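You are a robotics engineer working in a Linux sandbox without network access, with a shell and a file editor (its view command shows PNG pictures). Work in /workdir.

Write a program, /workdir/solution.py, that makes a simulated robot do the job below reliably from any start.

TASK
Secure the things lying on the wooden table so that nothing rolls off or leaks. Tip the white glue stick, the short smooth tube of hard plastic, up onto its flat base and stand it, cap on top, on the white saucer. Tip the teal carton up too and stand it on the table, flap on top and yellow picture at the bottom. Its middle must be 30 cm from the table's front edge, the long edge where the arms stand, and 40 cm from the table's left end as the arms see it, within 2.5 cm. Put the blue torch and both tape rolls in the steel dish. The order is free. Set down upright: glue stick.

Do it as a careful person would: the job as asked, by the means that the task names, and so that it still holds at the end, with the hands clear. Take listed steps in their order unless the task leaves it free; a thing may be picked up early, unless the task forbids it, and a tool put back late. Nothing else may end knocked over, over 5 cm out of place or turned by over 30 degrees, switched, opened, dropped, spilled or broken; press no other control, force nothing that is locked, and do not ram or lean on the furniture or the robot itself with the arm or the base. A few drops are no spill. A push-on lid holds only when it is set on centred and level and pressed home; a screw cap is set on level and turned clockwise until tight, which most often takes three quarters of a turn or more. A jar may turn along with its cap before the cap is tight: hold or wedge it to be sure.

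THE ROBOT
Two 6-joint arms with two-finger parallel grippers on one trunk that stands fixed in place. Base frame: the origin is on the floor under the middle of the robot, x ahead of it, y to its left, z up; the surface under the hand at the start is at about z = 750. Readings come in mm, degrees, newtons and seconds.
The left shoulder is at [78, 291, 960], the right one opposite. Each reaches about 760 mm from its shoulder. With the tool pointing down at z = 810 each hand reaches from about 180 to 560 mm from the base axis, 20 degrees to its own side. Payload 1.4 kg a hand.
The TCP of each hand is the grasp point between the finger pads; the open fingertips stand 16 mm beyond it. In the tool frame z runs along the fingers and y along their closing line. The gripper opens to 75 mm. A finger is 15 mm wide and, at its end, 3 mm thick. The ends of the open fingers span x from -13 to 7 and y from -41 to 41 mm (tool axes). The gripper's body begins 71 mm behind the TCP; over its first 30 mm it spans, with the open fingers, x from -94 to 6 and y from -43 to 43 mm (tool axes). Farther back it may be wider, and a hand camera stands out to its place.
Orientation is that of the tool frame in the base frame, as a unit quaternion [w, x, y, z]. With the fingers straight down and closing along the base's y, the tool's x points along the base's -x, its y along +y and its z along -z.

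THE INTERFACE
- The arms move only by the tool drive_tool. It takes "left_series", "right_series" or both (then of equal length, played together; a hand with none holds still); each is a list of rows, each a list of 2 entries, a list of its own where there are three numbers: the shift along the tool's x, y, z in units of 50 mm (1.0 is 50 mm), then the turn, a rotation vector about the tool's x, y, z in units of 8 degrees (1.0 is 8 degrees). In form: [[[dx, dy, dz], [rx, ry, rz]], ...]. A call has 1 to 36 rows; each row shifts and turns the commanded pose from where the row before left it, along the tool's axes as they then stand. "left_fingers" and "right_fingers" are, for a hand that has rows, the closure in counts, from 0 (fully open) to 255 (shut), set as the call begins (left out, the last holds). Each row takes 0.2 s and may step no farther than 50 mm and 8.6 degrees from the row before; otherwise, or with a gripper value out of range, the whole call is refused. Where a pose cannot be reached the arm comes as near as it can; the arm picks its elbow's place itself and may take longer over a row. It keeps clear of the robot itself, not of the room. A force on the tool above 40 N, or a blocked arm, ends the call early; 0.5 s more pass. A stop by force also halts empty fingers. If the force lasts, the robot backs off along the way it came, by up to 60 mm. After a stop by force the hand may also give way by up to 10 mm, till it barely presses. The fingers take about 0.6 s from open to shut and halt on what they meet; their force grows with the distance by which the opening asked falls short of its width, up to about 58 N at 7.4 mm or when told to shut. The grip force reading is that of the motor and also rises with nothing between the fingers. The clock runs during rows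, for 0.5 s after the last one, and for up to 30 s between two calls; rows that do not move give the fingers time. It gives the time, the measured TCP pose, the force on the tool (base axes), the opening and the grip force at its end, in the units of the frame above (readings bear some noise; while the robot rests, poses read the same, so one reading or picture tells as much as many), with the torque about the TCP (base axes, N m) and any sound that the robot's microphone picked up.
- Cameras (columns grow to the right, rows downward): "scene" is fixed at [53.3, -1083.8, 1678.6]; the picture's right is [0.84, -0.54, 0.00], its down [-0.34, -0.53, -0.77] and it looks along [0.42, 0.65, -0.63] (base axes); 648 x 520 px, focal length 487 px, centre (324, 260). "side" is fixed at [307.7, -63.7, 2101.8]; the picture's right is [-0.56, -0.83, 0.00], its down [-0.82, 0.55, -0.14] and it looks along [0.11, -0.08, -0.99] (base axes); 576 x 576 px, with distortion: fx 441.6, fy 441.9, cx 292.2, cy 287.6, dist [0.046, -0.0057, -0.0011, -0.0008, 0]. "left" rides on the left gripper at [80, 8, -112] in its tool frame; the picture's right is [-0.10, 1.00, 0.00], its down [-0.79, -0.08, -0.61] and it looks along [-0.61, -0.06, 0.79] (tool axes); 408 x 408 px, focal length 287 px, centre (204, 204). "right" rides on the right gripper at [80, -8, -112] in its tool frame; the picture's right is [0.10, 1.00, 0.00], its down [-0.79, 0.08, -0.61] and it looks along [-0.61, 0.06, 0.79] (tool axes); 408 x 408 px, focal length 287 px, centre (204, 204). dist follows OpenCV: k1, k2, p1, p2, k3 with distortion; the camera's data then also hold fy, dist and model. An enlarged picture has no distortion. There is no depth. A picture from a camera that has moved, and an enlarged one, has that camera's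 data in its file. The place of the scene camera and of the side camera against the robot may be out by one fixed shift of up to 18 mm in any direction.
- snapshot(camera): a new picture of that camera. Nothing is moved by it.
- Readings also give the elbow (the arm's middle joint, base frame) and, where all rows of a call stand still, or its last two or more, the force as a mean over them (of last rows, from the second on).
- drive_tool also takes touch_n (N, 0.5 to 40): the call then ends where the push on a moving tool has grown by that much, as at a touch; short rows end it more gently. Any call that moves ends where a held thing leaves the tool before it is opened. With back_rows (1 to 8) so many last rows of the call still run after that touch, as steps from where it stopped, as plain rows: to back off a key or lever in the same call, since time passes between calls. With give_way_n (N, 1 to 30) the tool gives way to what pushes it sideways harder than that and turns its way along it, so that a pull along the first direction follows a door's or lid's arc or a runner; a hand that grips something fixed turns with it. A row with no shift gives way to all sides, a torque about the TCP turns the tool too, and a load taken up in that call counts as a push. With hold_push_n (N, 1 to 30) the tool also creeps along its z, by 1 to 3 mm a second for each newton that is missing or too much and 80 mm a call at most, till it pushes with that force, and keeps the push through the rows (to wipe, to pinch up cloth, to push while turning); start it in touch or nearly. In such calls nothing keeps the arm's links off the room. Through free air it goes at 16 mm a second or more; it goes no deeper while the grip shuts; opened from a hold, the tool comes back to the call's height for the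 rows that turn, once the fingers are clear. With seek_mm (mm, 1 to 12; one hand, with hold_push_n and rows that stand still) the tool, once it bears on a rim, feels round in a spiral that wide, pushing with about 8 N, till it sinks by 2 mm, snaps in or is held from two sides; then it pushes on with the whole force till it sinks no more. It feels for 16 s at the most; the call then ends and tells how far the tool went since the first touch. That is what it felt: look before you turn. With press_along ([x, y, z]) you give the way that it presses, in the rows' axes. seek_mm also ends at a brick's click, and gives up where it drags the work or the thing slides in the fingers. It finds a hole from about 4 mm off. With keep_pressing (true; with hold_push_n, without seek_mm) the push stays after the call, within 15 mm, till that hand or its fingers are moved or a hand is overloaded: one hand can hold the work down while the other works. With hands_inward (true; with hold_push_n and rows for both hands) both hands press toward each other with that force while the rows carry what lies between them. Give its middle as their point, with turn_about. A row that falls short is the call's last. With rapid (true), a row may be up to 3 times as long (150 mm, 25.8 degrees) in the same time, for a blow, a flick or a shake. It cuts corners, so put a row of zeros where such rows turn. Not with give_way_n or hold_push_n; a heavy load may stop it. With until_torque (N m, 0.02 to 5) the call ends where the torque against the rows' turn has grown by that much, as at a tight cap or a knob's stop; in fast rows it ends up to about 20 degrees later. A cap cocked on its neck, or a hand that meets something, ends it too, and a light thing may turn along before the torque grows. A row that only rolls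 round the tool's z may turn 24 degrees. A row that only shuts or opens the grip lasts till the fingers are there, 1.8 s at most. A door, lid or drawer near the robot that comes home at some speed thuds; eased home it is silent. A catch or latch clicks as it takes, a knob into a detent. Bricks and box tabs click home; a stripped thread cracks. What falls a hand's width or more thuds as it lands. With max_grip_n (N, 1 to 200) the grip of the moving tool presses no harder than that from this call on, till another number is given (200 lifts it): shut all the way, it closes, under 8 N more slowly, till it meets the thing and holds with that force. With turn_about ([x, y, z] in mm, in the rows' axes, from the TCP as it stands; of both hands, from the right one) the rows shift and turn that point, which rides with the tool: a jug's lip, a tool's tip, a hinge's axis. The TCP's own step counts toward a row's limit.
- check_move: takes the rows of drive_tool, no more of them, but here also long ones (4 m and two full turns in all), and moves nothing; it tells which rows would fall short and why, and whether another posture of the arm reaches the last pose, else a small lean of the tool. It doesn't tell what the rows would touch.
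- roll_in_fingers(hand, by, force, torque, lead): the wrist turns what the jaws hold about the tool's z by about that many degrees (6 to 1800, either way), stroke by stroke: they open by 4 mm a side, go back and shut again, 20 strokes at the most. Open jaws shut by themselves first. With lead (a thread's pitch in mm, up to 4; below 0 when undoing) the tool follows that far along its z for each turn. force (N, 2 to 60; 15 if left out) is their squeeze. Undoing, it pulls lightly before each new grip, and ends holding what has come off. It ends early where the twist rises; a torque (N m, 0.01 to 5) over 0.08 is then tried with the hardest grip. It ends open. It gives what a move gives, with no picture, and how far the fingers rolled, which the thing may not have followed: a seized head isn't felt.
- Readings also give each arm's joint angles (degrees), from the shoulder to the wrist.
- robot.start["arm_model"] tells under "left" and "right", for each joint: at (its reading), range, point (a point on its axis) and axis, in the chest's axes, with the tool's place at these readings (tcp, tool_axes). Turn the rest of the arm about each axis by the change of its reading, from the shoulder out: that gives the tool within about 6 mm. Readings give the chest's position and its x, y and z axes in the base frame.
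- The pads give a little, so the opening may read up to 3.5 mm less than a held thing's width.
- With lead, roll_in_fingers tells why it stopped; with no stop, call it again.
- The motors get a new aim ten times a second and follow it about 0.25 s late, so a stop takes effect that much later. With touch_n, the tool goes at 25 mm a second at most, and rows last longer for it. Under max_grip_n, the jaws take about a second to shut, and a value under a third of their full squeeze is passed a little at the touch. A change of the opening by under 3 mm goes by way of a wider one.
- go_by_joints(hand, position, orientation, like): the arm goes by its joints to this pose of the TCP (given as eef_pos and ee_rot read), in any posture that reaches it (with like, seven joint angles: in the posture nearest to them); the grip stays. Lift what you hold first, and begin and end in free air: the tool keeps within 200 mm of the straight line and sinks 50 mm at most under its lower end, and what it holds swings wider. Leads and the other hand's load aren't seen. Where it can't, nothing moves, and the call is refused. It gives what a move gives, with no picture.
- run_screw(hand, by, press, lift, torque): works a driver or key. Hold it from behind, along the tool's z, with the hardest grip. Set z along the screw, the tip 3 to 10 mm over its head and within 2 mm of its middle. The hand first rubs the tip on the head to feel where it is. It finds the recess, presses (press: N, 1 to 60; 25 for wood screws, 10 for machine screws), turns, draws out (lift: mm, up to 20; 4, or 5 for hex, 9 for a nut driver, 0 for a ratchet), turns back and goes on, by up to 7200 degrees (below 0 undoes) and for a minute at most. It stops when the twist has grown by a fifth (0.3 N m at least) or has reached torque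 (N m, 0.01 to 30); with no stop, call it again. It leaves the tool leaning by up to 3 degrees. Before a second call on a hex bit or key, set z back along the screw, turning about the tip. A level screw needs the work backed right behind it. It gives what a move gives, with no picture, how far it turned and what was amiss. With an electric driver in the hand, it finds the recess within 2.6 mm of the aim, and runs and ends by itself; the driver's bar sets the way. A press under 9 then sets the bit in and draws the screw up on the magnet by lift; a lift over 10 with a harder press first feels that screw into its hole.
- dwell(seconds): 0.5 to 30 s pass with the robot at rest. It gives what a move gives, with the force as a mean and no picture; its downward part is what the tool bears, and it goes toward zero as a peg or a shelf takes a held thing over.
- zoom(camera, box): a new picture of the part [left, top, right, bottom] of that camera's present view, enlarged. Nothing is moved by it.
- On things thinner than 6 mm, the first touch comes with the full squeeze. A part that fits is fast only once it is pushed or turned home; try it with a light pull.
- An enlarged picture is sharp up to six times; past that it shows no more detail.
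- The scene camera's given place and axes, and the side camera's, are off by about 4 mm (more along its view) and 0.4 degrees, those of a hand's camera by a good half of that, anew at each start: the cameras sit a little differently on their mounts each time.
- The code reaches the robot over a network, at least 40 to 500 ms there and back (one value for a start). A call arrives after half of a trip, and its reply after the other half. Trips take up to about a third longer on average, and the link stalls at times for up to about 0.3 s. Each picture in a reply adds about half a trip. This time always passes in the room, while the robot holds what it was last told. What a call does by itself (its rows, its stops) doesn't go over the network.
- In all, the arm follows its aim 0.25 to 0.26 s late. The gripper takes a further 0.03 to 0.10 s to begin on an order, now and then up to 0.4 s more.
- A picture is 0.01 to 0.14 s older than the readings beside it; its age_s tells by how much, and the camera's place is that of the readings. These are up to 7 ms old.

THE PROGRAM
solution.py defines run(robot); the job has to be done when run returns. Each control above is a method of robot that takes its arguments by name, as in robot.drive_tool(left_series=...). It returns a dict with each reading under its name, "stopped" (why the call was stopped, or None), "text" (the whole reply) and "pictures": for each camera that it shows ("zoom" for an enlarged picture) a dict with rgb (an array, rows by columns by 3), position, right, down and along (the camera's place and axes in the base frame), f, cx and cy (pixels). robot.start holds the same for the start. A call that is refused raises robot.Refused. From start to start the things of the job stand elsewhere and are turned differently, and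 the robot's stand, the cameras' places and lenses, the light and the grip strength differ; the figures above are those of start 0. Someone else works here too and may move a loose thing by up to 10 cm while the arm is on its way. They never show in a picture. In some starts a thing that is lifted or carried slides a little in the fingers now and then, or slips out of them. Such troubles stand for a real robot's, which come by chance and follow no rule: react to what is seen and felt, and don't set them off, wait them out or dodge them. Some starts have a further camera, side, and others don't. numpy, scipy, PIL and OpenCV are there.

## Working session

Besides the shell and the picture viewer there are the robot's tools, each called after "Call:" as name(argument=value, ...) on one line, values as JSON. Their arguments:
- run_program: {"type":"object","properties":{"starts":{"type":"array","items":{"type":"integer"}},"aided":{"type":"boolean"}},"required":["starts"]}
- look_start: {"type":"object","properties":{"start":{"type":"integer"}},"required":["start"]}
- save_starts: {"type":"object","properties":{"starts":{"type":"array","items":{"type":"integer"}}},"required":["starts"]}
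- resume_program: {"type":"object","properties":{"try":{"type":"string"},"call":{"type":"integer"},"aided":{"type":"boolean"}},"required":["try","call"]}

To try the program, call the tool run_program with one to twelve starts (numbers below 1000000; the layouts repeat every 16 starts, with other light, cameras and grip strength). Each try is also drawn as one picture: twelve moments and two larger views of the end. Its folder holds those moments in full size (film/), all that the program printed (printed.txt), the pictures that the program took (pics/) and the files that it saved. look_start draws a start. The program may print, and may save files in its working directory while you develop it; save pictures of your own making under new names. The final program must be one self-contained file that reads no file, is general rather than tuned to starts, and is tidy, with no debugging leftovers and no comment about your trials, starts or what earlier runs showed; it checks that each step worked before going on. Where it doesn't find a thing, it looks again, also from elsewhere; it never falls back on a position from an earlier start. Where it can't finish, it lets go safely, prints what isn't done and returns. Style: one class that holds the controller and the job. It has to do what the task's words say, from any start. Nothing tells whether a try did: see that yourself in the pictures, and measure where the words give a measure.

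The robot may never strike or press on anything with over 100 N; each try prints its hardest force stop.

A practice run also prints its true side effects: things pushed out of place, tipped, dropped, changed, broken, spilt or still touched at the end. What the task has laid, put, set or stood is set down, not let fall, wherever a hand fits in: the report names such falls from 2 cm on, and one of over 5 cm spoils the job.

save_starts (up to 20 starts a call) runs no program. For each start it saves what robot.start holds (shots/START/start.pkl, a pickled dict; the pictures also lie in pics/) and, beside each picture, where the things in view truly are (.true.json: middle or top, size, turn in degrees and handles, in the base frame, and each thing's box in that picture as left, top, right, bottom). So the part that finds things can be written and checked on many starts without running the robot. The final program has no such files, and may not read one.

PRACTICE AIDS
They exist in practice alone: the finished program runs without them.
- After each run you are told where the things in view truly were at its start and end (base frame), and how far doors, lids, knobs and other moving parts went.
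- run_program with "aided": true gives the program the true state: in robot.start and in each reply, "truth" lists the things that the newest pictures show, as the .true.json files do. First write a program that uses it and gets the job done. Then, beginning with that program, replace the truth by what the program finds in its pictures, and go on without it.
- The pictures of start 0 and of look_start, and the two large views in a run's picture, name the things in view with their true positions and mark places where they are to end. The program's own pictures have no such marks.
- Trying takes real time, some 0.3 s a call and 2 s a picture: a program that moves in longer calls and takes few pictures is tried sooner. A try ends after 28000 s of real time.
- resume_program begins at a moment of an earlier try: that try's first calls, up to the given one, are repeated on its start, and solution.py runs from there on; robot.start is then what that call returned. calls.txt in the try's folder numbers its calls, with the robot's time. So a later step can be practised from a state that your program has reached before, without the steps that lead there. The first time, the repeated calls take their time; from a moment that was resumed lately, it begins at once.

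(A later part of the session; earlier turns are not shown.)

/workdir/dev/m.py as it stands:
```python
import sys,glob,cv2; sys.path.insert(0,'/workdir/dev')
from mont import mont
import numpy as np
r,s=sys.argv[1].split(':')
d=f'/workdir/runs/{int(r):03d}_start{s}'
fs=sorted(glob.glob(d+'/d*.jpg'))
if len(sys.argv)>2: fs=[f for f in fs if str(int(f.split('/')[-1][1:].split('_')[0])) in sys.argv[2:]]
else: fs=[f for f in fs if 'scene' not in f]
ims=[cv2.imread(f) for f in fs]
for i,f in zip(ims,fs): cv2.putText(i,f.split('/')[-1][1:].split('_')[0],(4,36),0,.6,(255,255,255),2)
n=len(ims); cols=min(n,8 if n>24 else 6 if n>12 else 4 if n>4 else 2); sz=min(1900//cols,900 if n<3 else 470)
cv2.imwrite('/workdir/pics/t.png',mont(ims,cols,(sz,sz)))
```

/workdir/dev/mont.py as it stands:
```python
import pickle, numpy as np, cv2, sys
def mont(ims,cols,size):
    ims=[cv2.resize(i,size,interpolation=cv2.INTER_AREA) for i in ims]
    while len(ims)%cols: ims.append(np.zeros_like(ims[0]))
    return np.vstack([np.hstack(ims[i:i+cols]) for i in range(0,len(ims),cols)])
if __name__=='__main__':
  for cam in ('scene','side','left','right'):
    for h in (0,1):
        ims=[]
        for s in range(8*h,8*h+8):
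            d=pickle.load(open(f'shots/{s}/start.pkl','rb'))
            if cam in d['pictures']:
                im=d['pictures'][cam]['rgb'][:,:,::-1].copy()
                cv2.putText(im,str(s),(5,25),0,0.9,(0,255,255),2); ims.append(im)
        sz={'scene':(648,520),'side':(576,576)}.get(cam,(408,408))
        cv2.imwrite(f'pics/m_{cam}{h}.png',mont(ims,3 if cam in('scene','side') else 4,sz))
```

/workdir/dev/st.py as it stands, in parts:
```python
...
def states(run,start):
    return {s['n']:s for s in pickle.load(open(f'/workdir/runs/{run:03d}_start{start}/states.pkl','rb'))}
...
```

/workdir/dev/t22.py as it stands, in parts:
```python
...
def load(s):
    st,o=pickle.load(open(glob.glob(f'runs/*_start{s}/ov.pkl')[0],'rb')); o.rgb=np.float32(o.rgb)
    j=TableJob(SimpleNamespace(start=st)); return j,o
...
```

Call:
run_program(starts=[278506,160,162,163,164,172], aided=true)

```text
start 278506: the program ran to its end; ended at 687 s after 372 calls; force stops 0; side effects: none; picture: runs/048_start278506/film.png
truly, at the start (base frame, mm): glue stick middle [263.0, 118.0, 760.0], turned -90.0 degrees; saucer top [500.0, 227.0, 755.0], turned 46.0 degrees; cough syrup carton middle [350.0, 1.0, 771.0], turned 0.0 degrees; table top top [665.0, -250.0, 750.0], turned -90.0 degrees; pocket torch middle [259.0, 241.0, 767.0], turned -178.0 degrees; dressing dish top [360.0, -321.0, 754.0], turned -36.0 degrees; plaster tape roll middle [217.0, 54.0, 762.0], turned -91.0 degrees; plaster tape roll middle [214.0, -244.0, 762.0], turned -109.0 degrees; carton flap middle [350.0, 73.0, 771.0], turned to -0.0 degrees (shut 0.0, open 88.0); glue stick cap middle [231.0, 118.0, 760.0], turned -90.0 degrees; steel dressing dish middle [360.0, -321.0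, 769.0], turned -36.0 degrees; saucer middle [500.0, 227.0, 759.0], turned 46.0 degrees; long wrapped bandage middle [516.0, -266.0, 762.0]; red latch middle [710.0, -113.0, 848.0], turned to 0.0 degrees (shut 0.0, open 70.0); long gauze roll middle [668.0, 90.0, 763.0]; torn foil wrapper middle [612.0, -319.0, 753.0]
truly, at the end (base frame, mm): glue stick middle [501.0, 226.0, 791.0], turned 87.0 degrees; saucer top [500.0, 227.0, 755.0], turned 46.0 degrees; cough syrup carton middle [501.0, -45.0, 821.0], turned -110.0 degrees; table top top [665.0, -250.0, 750.0], turned -90.0 degrees; pocket torch middle [368.0, -317.0, 771.0], turned 143.0 degrees; dressing dish top [358.0, -322.0, 754.0], turned -31.0 degrees; plaster tape roll middle [326.0, -330.0, 766.0], turned -33.0 degrees; plaster tape roll middle [323.0, -326.0, 791.0], turned 101.0 degrees
truly, parts that move: carton flap turns from 0 (shut) to 88 (open) degrees: -0 at the start, -0 to -0 on the way, 0 at the end; red latch turns from 0 (shut) to 70 (open) degrees: 0 at the start, 0 to 0 on the way, 0 at the end; clear case lid turns from 0 (shut) to 95 (open) degrees: -0 at the start, -0 to -0 on the way, -0 at the end; first-aid box lid turns from 0 (shut) to 90 (open) degrees: -0 at the start, -0 to -0 on the way, -0 at the end; torch switch slides from 0 (shut) to 8 (open) mm: 0 at the start, 0 to 0 on the way, -0 at the end
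case real
corner [197.4 345.2 750. ] -0.05 sights 12
torch l stop v0.87 lean 2>2 [387. 135. 767.]
torch r goal v1.37 lean 28>28 [ 370. -318.  771.]
tape  r goal v0.78 lean 10>10 [ 323. -332.  766.]
carto r goal v1.28 lean 5>85 [497. -55. 821.]
glue  l stop v0.89 lean 0>0 [327. 105. 760.]
glue  l goal v1.36 lean 30>60 [500. 220. 796.]
overview lost ['glue stick']
saucer (array([503., 223., 796.]), array([0., 0., 1.])) 0.97
tape  r goal v0.42 lean 0>0 [ 370. -361.  777.]
Trouble: the tape roll doesn't come to rest where it should.
overview lost ['glue stick']
saucer (array([503., 223., 796.]), array([0., 0., 1.])) 1.03
tape  r goal v0.26 lean 10>10 [ 319. -332.  782.]
overview lost ['glue stick']
saucer (array([503., 223., 796.]), array([0., 0., 1.])) 0.97
All is done.

start 160: the program ran to its end; ended at 638 s after 334 calls; force stops 0; side effects: none; picture: runs/048_start160/film.png
truly, at the start (base frame, mm): glue stick middle [314.0, 118.0, 760.0], turned -90.0 degrees; saucer top [577.0, 160.0, 755.0], turned 32.0 degrees; cough syrup carton middle [400.0, 1.0, 771.0], turned 0.0 degrees; table top top [715.0, -250.0, 750.0], turned -90.0 degrees; pocket torch middle [366.0, 213.0, 767.0], turned -145.0 degrees; dressing dish top [368.0, -242.0, 754.0], turned -78.0 degrees; plaster tape roll middle [282.0, -17.0, 762.0], turned -157.0 degrees; plaster tape roll middle [263.0, -93.0, 762.0], turned 74.0 degrees; torch switch middle [364.0, 212.0, 784.0], slid to 0.0 (shut 0.0, open 8.0); glue stick cap middle [282.0, 118.0, 760.0], turned -90.0 degrees; carton flap middle [400.0, 73.0, 771.0], turned to -0.0 degrees (shut 0.0, open 88.0); steel dressing dish middle [368.0, -242.0, 769.0], turned -78.0 degrees; saucer middle [577.0, 160.0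, 759.0], turned 32.0 degrees; long wrapped bandage middle [566.0, -266.0, 762.0]
truly, at the end (base frame, mm): glue stick middle [578.0, 160.0, 791.0], turned 116.0 degrees; saucer top [577.0, 160.0, 755.0], turned 32.0 degrees; cough syrup carton middle [545.0, -54.0, 821.0], turned 171.0 degrees; table top top [715.0, -250.0, 750.0], turned -90.0 degrees; pocket torch middle [379.0, -245.0, 771.0], turned 99.0 degrees; dressing dish top [368.0, -243.0, 754.0], turned -78.0 degrees; plaster tape roll middle [340.0, -218.0, 767.0], turned 104.0 degrees; plaster tape roll middle [350.0, -271.0, 766.0], turned 14.0 degrees
truly, parts that move: torch switch slides from 0 (shut) to 8 (open) mm: 0 at the start, 0 to 0 on the way, -0 at the end; carton flap turns from 0 (shut) to 88 (open) degrees: -0 at the start, -0 to -0 on the way, -0 at the end; clear case lid turns from 0 (shut) to 95 (open) degrees: -0 at the start, -0 to -0 on the way, -0 at the end; red latch turns from 0 (shut) to 70 (open) degrees: 0 at the start, 0 to 0 on the way, 0 at the end; first-aid box lid turns from 0 (shut) to 90 (open) degrees: -0 at the start, -0 to -0 on the way, -0 at the end
case blur both, dark
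corner [255.2 357.7 750. ] -0.41 sights 8
torch r goal v1.17 lean 43>43 [ 359. -243.  771.]
torch r goal v1.45 lean 2>2 [ 381. -238.  771.]
tape  r goal v1.32 lean 15>15 [ 340. -212.  766.]
tape  r goal v1.19 lean 20>20 [ 346. -264.  766.]
carto l goal v0.92 lean 30>60 [543. -44. 821.]
glue  l stop v0.91 lean 0>0 [353. 117. 760.]
glue  r goal v1.36 lean 30>60 [576. 163. 796.]
overview lost ['glue stick']
saucer (array([579., 166., 796.]), array([0., 0., 1.])) 0.9
All is done.

start 162: the program ran to its end; ended at 643 s after 329 calls; force stops 0; side effects: none; picture: runs/048_start162/film.png
truly, at the start (base frame, mm): glue stick middle [314.0, 68.0, 760.0], turned -90.0 degrees; saucer top [581.0, 178.0, 755.0], turned -3.0 degrees; cough syrup carton middle [400.0, -49.0, 771.0], turned 0.0 degrees; table top top [715.0, -300.0, 750.0], turned -90.0 degrees; pocket torch middle [417.0, 159.0, 767.0], turned -150.0 degrees; dressing dish top [430.0, -308.0, 754.0], turned 121.0 degrees; plaster tape roll middle [307.0, -28.0, 762.0], turned 111.0 degrees; plaster tape roll middle [282.0, -185.0, 762.0], turned -153.0 degrees; glue stick cap middle [282.0, 68.0, 760.0], turned -90.0 degrees; torch switch middle [415.0, 158.0, 784.0], slid to 0.0 (shut 0.0, open 8.0); carton flap middle [400.0, 23.0, 771.0], turned to -0.0 degrees (shut 0.0, open 88.0); steel dressing dish middle [430.0, -308.0, 769.0], turned 121.0 degrees; saucer middle [581.0, 178.0, 759.0], turned -3.0 degrees
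truly, at the end (base frame, mm): glue stick middle [583.0, 180.0, 791.0], turned 127.0 degrees; saucer top [581.0, 178.0, 755.0], turned -3.0 degrees; cough syrup carton middle [548.0, -94.0, 821.0], turned -130.0 degrees; table top top [715.0, -300.0, 750.0], turned -90.0 degrees; pocket torch middle [421.0, -318.0, 771.0], turned 124.0 degrees; dressing dish top [428.0, -308.0, 754.0], turned 122.0 degrees; plaster tape roll middle [461.0, -317.0, 766.0], turned 71.0 degrees; plaster tape roll middle [433.0, -276.0, 766.0], turned 127.0 degrees
truly, parts that move: torch switch slides from 0 (shut) to 8 (open) mm: 0 at the start, 0 to 0 on the way, -0 at the end; carton flap turns from 0 (shut) to 88 (open) degrees: -0 at the start, -0 to -0 on the way, -0 at the end; red latch turns from 0 (shut) to 70 (open) degrees: 0 at the start, 0 to 0 on the way, 0 at the end; clear case lid turns from 0 (shut) to 95 (open) degrees: -0 at the start, -0 to -0 on the way, -0 at the end; first-aid box lid turns from 0 (shut) to 90 (open) degrees: -0 at the start, -0 to -0 on the way, -0 at the end
case blur2 hand
corner [242.5 295.1 750. ] -0.05 sights 7
torch r goal v1.21 lean 38>38 [ 416. -323.  771.]
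torch r goal v1.43 lean 13>13 [ 412. -322.  771.]
tape  r goal v0.92 lean 25>25 [ 453. -320.  766.]
tape  r goal v0.90 lean 25>25 [ 429. -278.  766.]
carto r goal v1.30 lean 15>75 [ 542. -105.  821.]
glue  l stop v0.91 lean 0>0 [342.  55. 760.]
glue  r goal v1.36 lean 30>60 [575. 170. 796.]
overview lost ['glue stick']
saucer (array([578., 176., 796.]), array([0., 0., 1.])) 0.91
All is done.

start 163: the program ran to its end; ended at 604 s after 297 calls; force stops 0; side effects: none; picture: runs/048_start163/film.png
truly, at the start (base frame, mm): glue stick middle [363.0, 168.0, 760.0], turned -90.0 degrees; saucer top [587.0, 167.0, 755.0], turned 11.0 degrees; cough syrup carton middle [450.0, 51.0, 771.0], turned 0.0 degrees; table top top [765.0, -200.0, 750.0], turned -90.0 degrees; pocket torch middle [486.0, 326.0, 767.0], turned 107.0 degrees; dressing dish top [380.0, -200.0, 754.0], turned -93.0 degrees; plaster tape roll middle [391.0, 107.0, 762.0], turned -89.0 degrees; plaster tape roll middle [321.0, -36.0, 762.0], turned -115.0 degrees; glue stick cap middle [331.0, 168.0, 760.0], turned -90.0 degrees; steel dressing dish middle [380.0, -200.0, 769.0], turned -93.0 degrees; carton flap middle [450.0, 123.0, 771.0], turned to -0.0 degrees (shut 0.0, open 88.0); torch switch middle [486.0, 328.0, 784.0], slid to 0.0 (shut 0.0, open 8.0); saucer middle [587.0, 167.0, 759.0], turned 11.0 degrees; long wrapped bandage middle [616.0, -216.0, 762.0]
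truly, at the end (base frame, mm): glue stick middle [591.0, 163.0, 791.0], turned 15.0 degrees; saucer top [587.0, 167.0, 755.0], turned 11.0 degrees; cough syrup carton middle [598.0, -1.0, 821.0], turned -140.0 degrees; table top top [765.0, -200.0, 750.0], turned -90.0 degrees; pocket torch middle [371.0, -204.0, 771.0], turned 91.0 degrees; dressing dish top [382.0, -200.0, 754.0], turned -92.0 degrees; plaster tape roll middle [403.0, -230.0, 767.0], turned -120.0 degrees; plaster tape roll middle [405.0, -183.0, 766.0], turned 169.0 degrees
truly, parts that move: carton flap turns from 0 (shut) to 88 (open) degrees: -0 at the start, -0 to -0 on the way, -0 at the end; torch switch slides from 0 (shut) to 8 (open) mm: 0 at the start, 0 to 0 on the way, 0 at the end; red latch turns from 0 (shut) to 70 (open) degrees: 0 at the start, 0 to 0 on the way, 0 at the end; clear case lid turns from 0 (shut) to 95 (open) degrees: -0 at the start, -0 to -0 on the way, -0 at the end; first-aid box lid turns from 0 (shut) to 90 (open) degrees: -0 at the start, -0 to -0 on the way, -0 at the end
case noise hand
corner [289.6 404.6 750. ] -0.12 sights 9
torch l goal v1.21 lean 38>38 [ 358. -201.  771.]
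propped [ 361.6 -199.5  772.6] [-0.02, 1.0, 0.01] 0.73 1.7s
propped [ 361.7 -199.5  772.7] [-0.02, 1.0, 0.02] 0.73 1.6s
tape  r goal v0.95 lean 25>25 [ 395. -181.  766.]
carto l stop v0.92 lean 0>0 [419.  14. 771.]
carto l goal v1.40 lean 20>70 [589.   4. 821.]
glue  l goal v1.29 lean 40>50 [580. 167. 796.]
overview lost ['glue stick']
saucer (array([583., 167., 796.]), array([0., 0., 1.])) 0.9
tape  r goal v0.50 lean 15>15 [ 393. -228.  777.]
overview lost ['glue stick']
saucer (array([583., 167., 796.]), array([0., 0., 1.])) 0.98
All is done.

start 164: the program ran to its end; ended at 627 s after 308 calls; force stops 0; side effects: none; picture: runs/048_start164/film.png
truly, at the start (base frame, mm): glue stick middle [313.0, 168.0, 760.0], turned -90.0 degrees; saucer top [533.0, 203.0, 755.0], turned 8.0 degrees; cough syrup carton middle [400.0, 51.0, 771.0], turned 0.0 degrees; table top top [715.0, -200.0, 750.0], turned -90.0 degrees; pocket torch middle [398.0, 359.0, 767.0], turned -27.0 degrees; dressing dish top [411.0, -116.0, 754.0], turned -9.0 degrees; plaster tape roll middle [327.0, 122.0, 762.0], turned 4.0 degrees; plaster tape roll middle [296.0, -14.0, 762.0], turned 3.0 degrees; glue stick cap middle [281.0, 168.0, 760.0], turned -90.0 degrees; torch switch middle [400.0, 358.0, 784.0], slid to 0.0 (shut 0.0, open 8.0); carton flap middle [400.0, 123.0, 771.0], turned to -0.0 degrees (shut 0.0, open 88.0); steel dressing dish middle [411.0, -116.0, 769.0], turned -9.0 degrees; saucer middle [533.0, 203.0, 759.0], turned 8.0 degrees; long wrapped bandage middle [566.0, -216.0, 762.0]
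truly, at the end (base frame, mm): glue stick middle [536.0, 205.0, 791.0], turned 122.0 degrees; saucer top [533.0, 203.0, 755.0], turned 8.0 degrees; cough syrup carton middle [548.0, -4.0, 821.0], turned 170.0 degrees; table top top [715.0, -200.0, 750.0], turned -90.0 degrees; pocket torch middle [411.0, -106.0, 771.0], turned -8.0 degrees; dressing dish top [412.0, -118.0, 754.0], turned -9.0 degrees; plaster tape roll middle [382.0, -136.0, 766.0], turned 56.0 degrees; plaster tape roll middle [438.0, -145.0, 771.0], turned 64.0 degrees
truly, parts that move: torch switch slides from 0 (shut) to 8 (open) mm: 0 at the start, 0 to 0 on the way, 0 at the end; carton flap turns from 0 (shut) to 88 (open) degrees: -0 at the start, -0 to -0 on the way, -0 at the end; clear case lid turns from 0 (shut) to 95 (open) degrees: -0 at the start, -0 to -0 on the way, -0 at the end; red latch turns from 0 (shut) to 70 (open) degrees: 0 at the start, 0 to 0 on the way, 0 at the end
case bright
corner [243.3 403.8 750. ] 0.05 sights 12
torch l goal v1.32 lean 17>17 [406. -95. 771.]
carto l goal v1.36 lean 30>60 [544.   4. 821.]
Trouble: the carton doesn't come to rest where it should.
carto l goal v1.08 lean 45>45 [544.   4. 821.]
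glue  r goal v0.97 lean 25>65 [529. 206. 796.]
overview lost ['glue stick']
saucer (array([532., 212., 796.]), array([0., 0., 1.])) 1.07
tape  r goal v0.48 lean 10>10 [ 432. -141.  766.]
overview lost ['glue stick']
saucer (array([532., 212., 796.]), array([0., 0., 1.])) 1.03
tape  r goal v1.32 lean 15>15 [ 375. -130.  766.]
overview lost ['glue stick']
saucer (array([532., 212., 796.]), array([0., 0., 1.])) 1.03
All is done.

start 172: the program ran to its end; ended at 531 s after 294 calls; force stops 0; side effects: none; picture: runs/048_start172/film.png
truly, at the start (base frame, mm): glue stick middle [314.0, 118.0, 760.0], turned -90.0 degrees; saucer top [554.0, 108.0, 755.0], turned 90.0 degrees; cough syrup carton middle [400.0, 1.0, 771.0], turned 0.0 degrees; table top top [715.0, -250.0, 750.0], turned -90.0 degrees; pocket torch middle [358.0, 212.0, 767.0], turned 14.0 degrees; dressing dish top [384.0, -256.0, 754.0], turned 172.0 degrees; plaster tape roll middle [270.0, 34.0, 762.0], turned 62.0 degrees; plaster tape roll middle [334.0, -8.0, 762.0], turned -9.0 degrees; torch switch middle [361.0, 212.0, 784.0], slid to 0.0 (shut 0.0, open 8.0); glue stick cap middle [282.0, 118.0, 760.0], turned -90.0 degrees; carton flap middle [400.0, 73.0, 771.0], turned to -0.0 degrees (shut 0.0, open 88.0); steel dressing dish middle [384.0, -256.0, 769.0], turned 172.0 degrees; saucer middle [554.0, 108.0, 759.0], turned 90.0 degrees; long wrapped bandage middle [566.0, -266.0, 762.0]
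truly, at the end (base frame, mm): glue stick middle [555.0, 110.0, 791.0], turned 96.0 degrees; saucer top [554.0, 108.0, 755.0], turned 90.0 degrees; cough syrup carton middle [543.0, -42.0, 821.0], turned 170.0 degrees; table top top [715.0, -250.0, 750.0], turned -90.0 degrees; pocket torch middle [381.0, -248.0, 771.0], turned -4.0 degrees; dressing dish top [384.0, -258.0, 754.0], turned 173.0 degrees; plaster tape roll middle [364.0, -280.0, 766.0], turned -6.0 degrees; plaster tape roll middle [409.0, -284.0, 767.0], turned 82.0 degrees
truly, parts that move: torch switch slides from 0 (shut) to 8 (open) mm: 0 at the start, 0 to 0 on the way, 0 at the end; carton flap turns from 0 (shut) to 88 (open) degrees: -0 at the start, -0 to -0 on the way, -0 at the end; clear case lid turns from 0 (shut) to 95 (open) degrees: -0 at the start, -0 to -0 on the way, -0 at the end; red latch turns from 0 (shut) to 70 (open) degrees: 0 at the start, 0 to 0 on the way, 0 at the end; first-aid box lid turns from 0 (shut) to 90 (open) degrees: -0 at the start, -0 to -0 on the way, -0 at the end
case blue hand, red scene
corner [246.2 346.3 750. ] -0.05 sights 12
torch r goal v1.04 lean 42>42 [ 376. -272.  771.]
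propped [303.9 236.6 784.6] [0.94, -0.06, 0.35] 0.49 1.6s
propped [304.  244.8 778.1] [0.89, 0.46, -0.02] 0.66 1.6s
Trouble: the torch isn't where it was.
torch l stop v0.84 lean 2>2 [406. 166. 767.]
Trouble: the torch's switch is in the fingers' way.
torch l stop v0.27 lean 2>2 [346. 226. 767.]
torch r goal v1.17 lean 32>32 [ 379. -248.  771.]
tape  r goal v1.28 lean 20>20 [ 404. -292.  766.]
tape  r goal v1.06 lean 20>20 [ 359. -286.  766.]
carto l goal v1.12 lean 35>55 [541. -46. 821.]
glue  r goal v0.96 lean 25>65 [552. 102. 796.]
overview lost ['glue stick']
saucer (array([552., 108., 796.]), array([0., 0., 1.])) 0.93
All is done.
```

```bash
cd /workdir; python3 - <<'EOF'
import pickle,numpy as np
np.set_printoptions(precision=1,suppress=True,linewidth=200)
S=pickle.load(open('runs/048_start278506/states.pkl','rb'))
last=None
for s in S:
    P=s['poses']
    if P[0] is None: continue
    r=[None if p is None else (np.linalg.inv(P[0])@p)[:3,3] for p in (P[3],P[5],P[6])]
    print(s['n'],s['tag'],s['shot'].camera,*r,(np.linalg.inv(P[0])@P[3])[:2,2].round(2).tolist()) if s['tag'] in('overview','torch','tape roll','dish','brought') else 0
EOF
grep -n "v0.42" -A48 runs/048_start278506/dbg.txt | cut -c1-150 | grep -v "settle\|learn"
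```

```text
1 overview scene [ 401.6 -407.1   17. ] [ 330.7 -229.9   12.5] [164.1  19.3  12.5] [0.8, 0.6]
2 torch left [ 401.6 -407.1   17. ] [ 330.7 -229.9   12.5] [164.1  19.3  12.5] [0.8, 0.6]
5 brought left [ 237.6 -399.3   67.5] [ 330.7 -229.9   12.5] [164.1  19.3  12.5] [0.65, 0.76]
6 overview scene [ 237.5 -395.5   17. ] [ 330.7 -229.9   12.5] [164.1  19.3  12.5] [0.65, 0.76]
7 torch right [ 237.5 -395.5   17. ] [ 330.7 -229.9   12.5] [164.1  19.3  12.5] [0.65, 0.76]
10 brought right [ -2.4 -12.3  72.6] [ 330.7 -229.9   12.5] [164.1  19.3  12.5] [1.0, -0.04]
11 dish scene [ -2.4 -12.3  72.6] [ 330.7 -229.9   12.5] [164.1  19.3  12.5] [1.0, -0.04]
12 dish right [ -5.  -11.4  21. ] [ 330.7 -229.9   12.5] [164.1  19.3  12.5] [1.0, -0.05]
13 torch right [ -5.  -11.4  21. ] [ 331.9 -230.3   12.5] [166.3  19.6  12.5] [1.0, -0.05]
14 overview scene [ -6.2 -11.5  21. ] [ 331.9 -230.3   12.5] [166.3  19.6  12.5] [1.0, -0.06]
15 tape roll right [ -6.2 -11.5  21. ] [ 331.9 -230.3   12.5] [166.3  19.6  12.5] [1.0, -0.06]
18 brought right [ -6.2 -11.5  21. ] [28.6 26.6 66.5] [166.3  19.6  12.5] [1.0, -0.06]
19 dish right [ -6.2 -11.5  21. ] [28.6 26.6 66.5] [166.3  19.6  12.5] [1.0, -0.06]
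20 dish right [ -6.2 -11.5  21. ] [28.4 27.8 16.5] [166.3  19.6  12.5] [1.0, -0.06]
21 torch right [ -6.2 -11.5  21. ] [28.4 27.8 16.5] [162.6   2.9  12.5] [1.0, -0.06]
22 tape roll right [-7.7 -8.7 21. ] [28.4 27.8 16.5] [162.6   2.9  12.5] [0.99, -0.14]
23 overview scene [-7.7 -8.7 21. ] [22.  23.2 16.5] [162.6   2.9  12.5] [0.99, -0.14]
27 brought right [-7.7 -8.7 21. ] [22.  23.2 16.5] [162.6   2.9  12.5] [0.99, -0.14]
28 overview scene [-7.7 -8.7 21. ] [22.  23.2 16.5] [162.6   2.9  12.5] [0.99, -0.14]
32 brought left [-7.7 -8.7 21. ] [22.  23.2 16.5] [162.6   2.9  12.5] [0.99, -0.14]
33 overview scene [-7.7 -8.7 21. ] [22.  23.2 16.5] [162.6   2.9  12.5] [0.99, -0.14]
37 brought left [-7.7 -8.7 21. ] [22.  23.2 16.5] [162.6   2.9  12.5] [0.99, -0.14]
39 overview scene [-7.7 -8.7 21. ] [22.  23.2 16.5] [162.6   2.9  12.5] [0.99, -0.14]
43 tape roll right [-7.7 -8.7 21. ] [22.  23.2 16.5] [162.6   2.9  12.5] [0.99, -0.14]
46 brought right [-7.7 -8.7 21. ] [22.  23.2 16.5] [-27.4  24.5  79.4] [0.99, -0.14]
47 dish right [-7.7 -8.7 21. ] [22.  23.2 16.5] [-27.4  24.5  79.4] [0.99, -0.14]
48 brought right [-7.7 -8.7 21. ] [22.  23.2 16.5] [162.    0.6  63.4] [0.99, -0.14]
49 overview scene [-7.7 -8.7 21. ] [22.  23.2 16.5] [161.7   1.5  12.5] [0.99, -0.14]
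53 tape roll right [-7.7 -8.7 21. ] [22.  23.2 16.5] [161.7   1.5  12.5] [0.99, -0.14]
56 brought right [-7.7 -8.7 21. ] [22.  23.2 16.5] [28.3 23.7 83.2] [0.99, -0.14]
57 dish right [-7.7 -8.7 21. ] [22.  23.2 16.5] [28.3 23.7 83.2] [0.99, -0.14]
58 dish right [-7.7 -8.7 21. ] [22.  23.2 16.5] [27.1 23.5 16.5] [0.99, -0.14]
59 torch right [-7.7 -8.7 21. ] [22.  23.2 16.5] [27.1 23.5 16.5] [0.99, -0.14]
60 tape roll right [ -7.4 -10.5  21. ] [22.  23.2 16.5] [27.1 23.5 16.5] [0.99, -0.1]
61 tape roll right [ -7.4 -10.5  21. ] [22.3 15.  16.5] [27.1 23.5 16.5] [0.99, -0.1]
62 overview scene [ -7.4 -10.5  21. ] [22.3 15.  16.5] [22.1 14.9 16.5] [0.99, -0.1]
272:[267 t=484 cpu=37] tape  r goal v0.42 lean 0>0 [ 370. -361.  777.]
273-[267 t=484 cpu=37]   fingers 75.0 -> 75.1 0.2
274-[268 t=493 cpu=37]   travel left [-10.  -5. 100.  80.  90.   0.] miss [-0.1  0.1 -0.1 -0.  -0.1 -0.2]
275-[272 t=506 cpu=37]   travel right [ 12.   -7.4 148.4  35.6  88.4  29.9] miss [-0.2 -0.5  0.2 -0.1 -0.1 -0. ]
277-[273 t=506 cpu=37]   confirm right tape roll [ 214.7 -247.9  762.5] d [1.5 0.8] 0.0 0.83
278-[274 t=508 cpu=37]   fingers 55.1 -> 55.0 0.0
279-[275 t=510 cpu=37]   straight [ 214.7 -247.9  821. ] miss [-0.3 -0.7 -0.1] F [-0.1 -0.2  2.5] w 55.0
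281-[276 t=511 cpu=37]   straight [ 214.7 -247.9  806. ] miss [-0.9  1.  -0.2] F [-2.1 -0.7  2.7] w 55.0
282-[277 t=512 cpu=37]   straight [ 214.7 -247.9  791. ] miss [-0.5 -0.1 -1.1] F [0.2 1.1 1.6] w 55.0
283-[278 t=514 cpu=37]   straight [ 214.7 -247.9  780.2] miss [-0.8  0.3 -0.7] F [-0.3  0.5  1.8] w 55.0
284-[279 t=515 cpu=37]   straight [ 214.7 -247.9  776.2] miss [-1.6 -0.6 -0.3] F [0.1 0.3 1.4] w 55.0
285-[279 t=515 cpu=37]   close_in left None
287-[283 t=522 cpu=37]   fingers 0.0 -> 34.7 13.5
288-[285 t=524 cpu=37]   straight [ 214.7 -247.9  829. ] miss [-1.2 -1.   0.2] F [-0.4  0.4 -1.6] w 34.7
290-[287 t=530 cpu=37]   travel right [-19.8  12.  123.9  40.7  88.9 107.4] miss [ 0.  -0.2  0.   0.5  0.1  0.1]
292-[289 t=530 cpu=37]   confirm right dish [ 357.9 -328.1  750. ] d [ 1.5 -2.4] 0.3 0.9
293-[290 t=532 cpu=37]   straight [ 370.9 -362.3  833.3] miss [-0.1 -0.8 -0.7] F [0.1 0.7 2.1] w 34.7
295-[291 t=533 cpu=37]   straight [ 370.9 -362.3  818.3] miss [-0.1  0.4 -1.5] F [-0.7 -0.4  0.9] w 34.7
296-[292 t=534 cpu=37]   straight [ 370.9 -362.3  805.5] miss [-0.2 -0.9  5.9] F [-0.8  0.2  6.7] w 34.7
297-[292 t=534 cpu=37]   close_in left 20.088234921056596
298-[292 t=534 cpu=37] RECOVER
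299-[293 t=536 cpu=37]   straight [ 370.7 -363.2  829. ] miss [-0.2  0.6 -0.8] F [-0.4  0.5 -3.3] w 34.7
300-[294 t=542 cpu=37]   travel right [ 12.1  -6.9 147.9  35.7  88.4  30.1] miss [ 0.3  0.5 -0.1 -0.3  0.   0.1]
301-[296 t=543 cpu=38]   straight [ 214.7 -247.9  805. ] miss [-1.4 -0.1 -2.2] F [-1.4 -0.8  2.1] w 34.7
303-[298 t=546 cpu=38]   straight [ 214.7 -247.9  791. ] miss [-0.1 -0.5  0.1] F [-1.5  0.9  2.2] w 34.7
304-[299 t=548 cpu=38]   straight [ 214.7 -247.9  783.9] miss [ 0.5 -0.9  0.3] F [-0.5 -0.1  2.9] w 34.7
305-[300 t=549 cpu=38]   straight [ 214.7 -247.9  779.9] miss [0.3 0.3 0.8] F [ 1.  -0.7  2.1] w 34.7
306-[301 t=550 cpu=38]   straight [ 214.7 -247.9  775.9] miss [ 0.  -0.   2.7] F [-1.   1.  10.7] w 34.8
307-[302 t=551 cpu=38]   straight [ 214.7 -247.9  771.9] miss [-0.1 -0.2  5.6] F [-1.2  0.  15.4] w 34.8
308-[303 t=553 cpu=38]   straight [ 214.7 -247.9  767.9] miss [-0.2  0.1  8.6] F [-0.7 -0.5 17.3] w 34.8
309-[303 t=553 cpu=38]   close_in left -0.5165078300020696
310-[304 t=554 cpu=38]   straight [ 214.5 -247.8  776.5] miss [0.  0.4 1.1] F [ 2.  -1.   2.4] w 34.8
311-[305 t=556 cpu=38]   fingers 55.1 -> 54.5 0.0
312-[306 t=558 cpu=38]   straight [ 214.3 -247.3  829.6] miss [ 0.  -0.7 -0.1] F [ 0.4  1.1 -1.7] w 54.5
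313-[307 t=559 cpu=38]   fingers 75.0 -> 74.7 0.0
314-[308 t=562 cpu=38]   travel right [-10.  -5. 100.  80.  90.   0.] miss [-0.3  0.5  0.1 -0.   0.1 -0.2]
315-[314 t=568 cpu=38]   confirm scene dish [ 357.3 -327.5  750. ] d [ 0.8 -1.7] -1.6 0.92
316-[314 t=568 cpu=38]   confirm scene saucer [499.9 219.7 750. ] d [-0.1 -0.1] 0.0 0.91
317-[314 t=568 cpu=38]   confirm scene tape roll [ 210.9 -243.1  762.5] d [-3.8  4.8] 0.0 0.93
318-[314 t=568 cpu=38]   confirm scene carton [498.7 -45.1 821. ] d [0.1 0.5] 0.2 0.79
319-[314 t=568 cpu=38]   search scene torch [607.8 354.6 767. ] 0.34
320-[314 t=568 cpu=39]   search scene glue stick [186.9 138.3 790.8] 0.38
```

```bash
cd /workdir/dev; python3 m.py 48:278506 12 13 19 20 21 22 46 47 56 58 59 61
```

```text
(no output)
```

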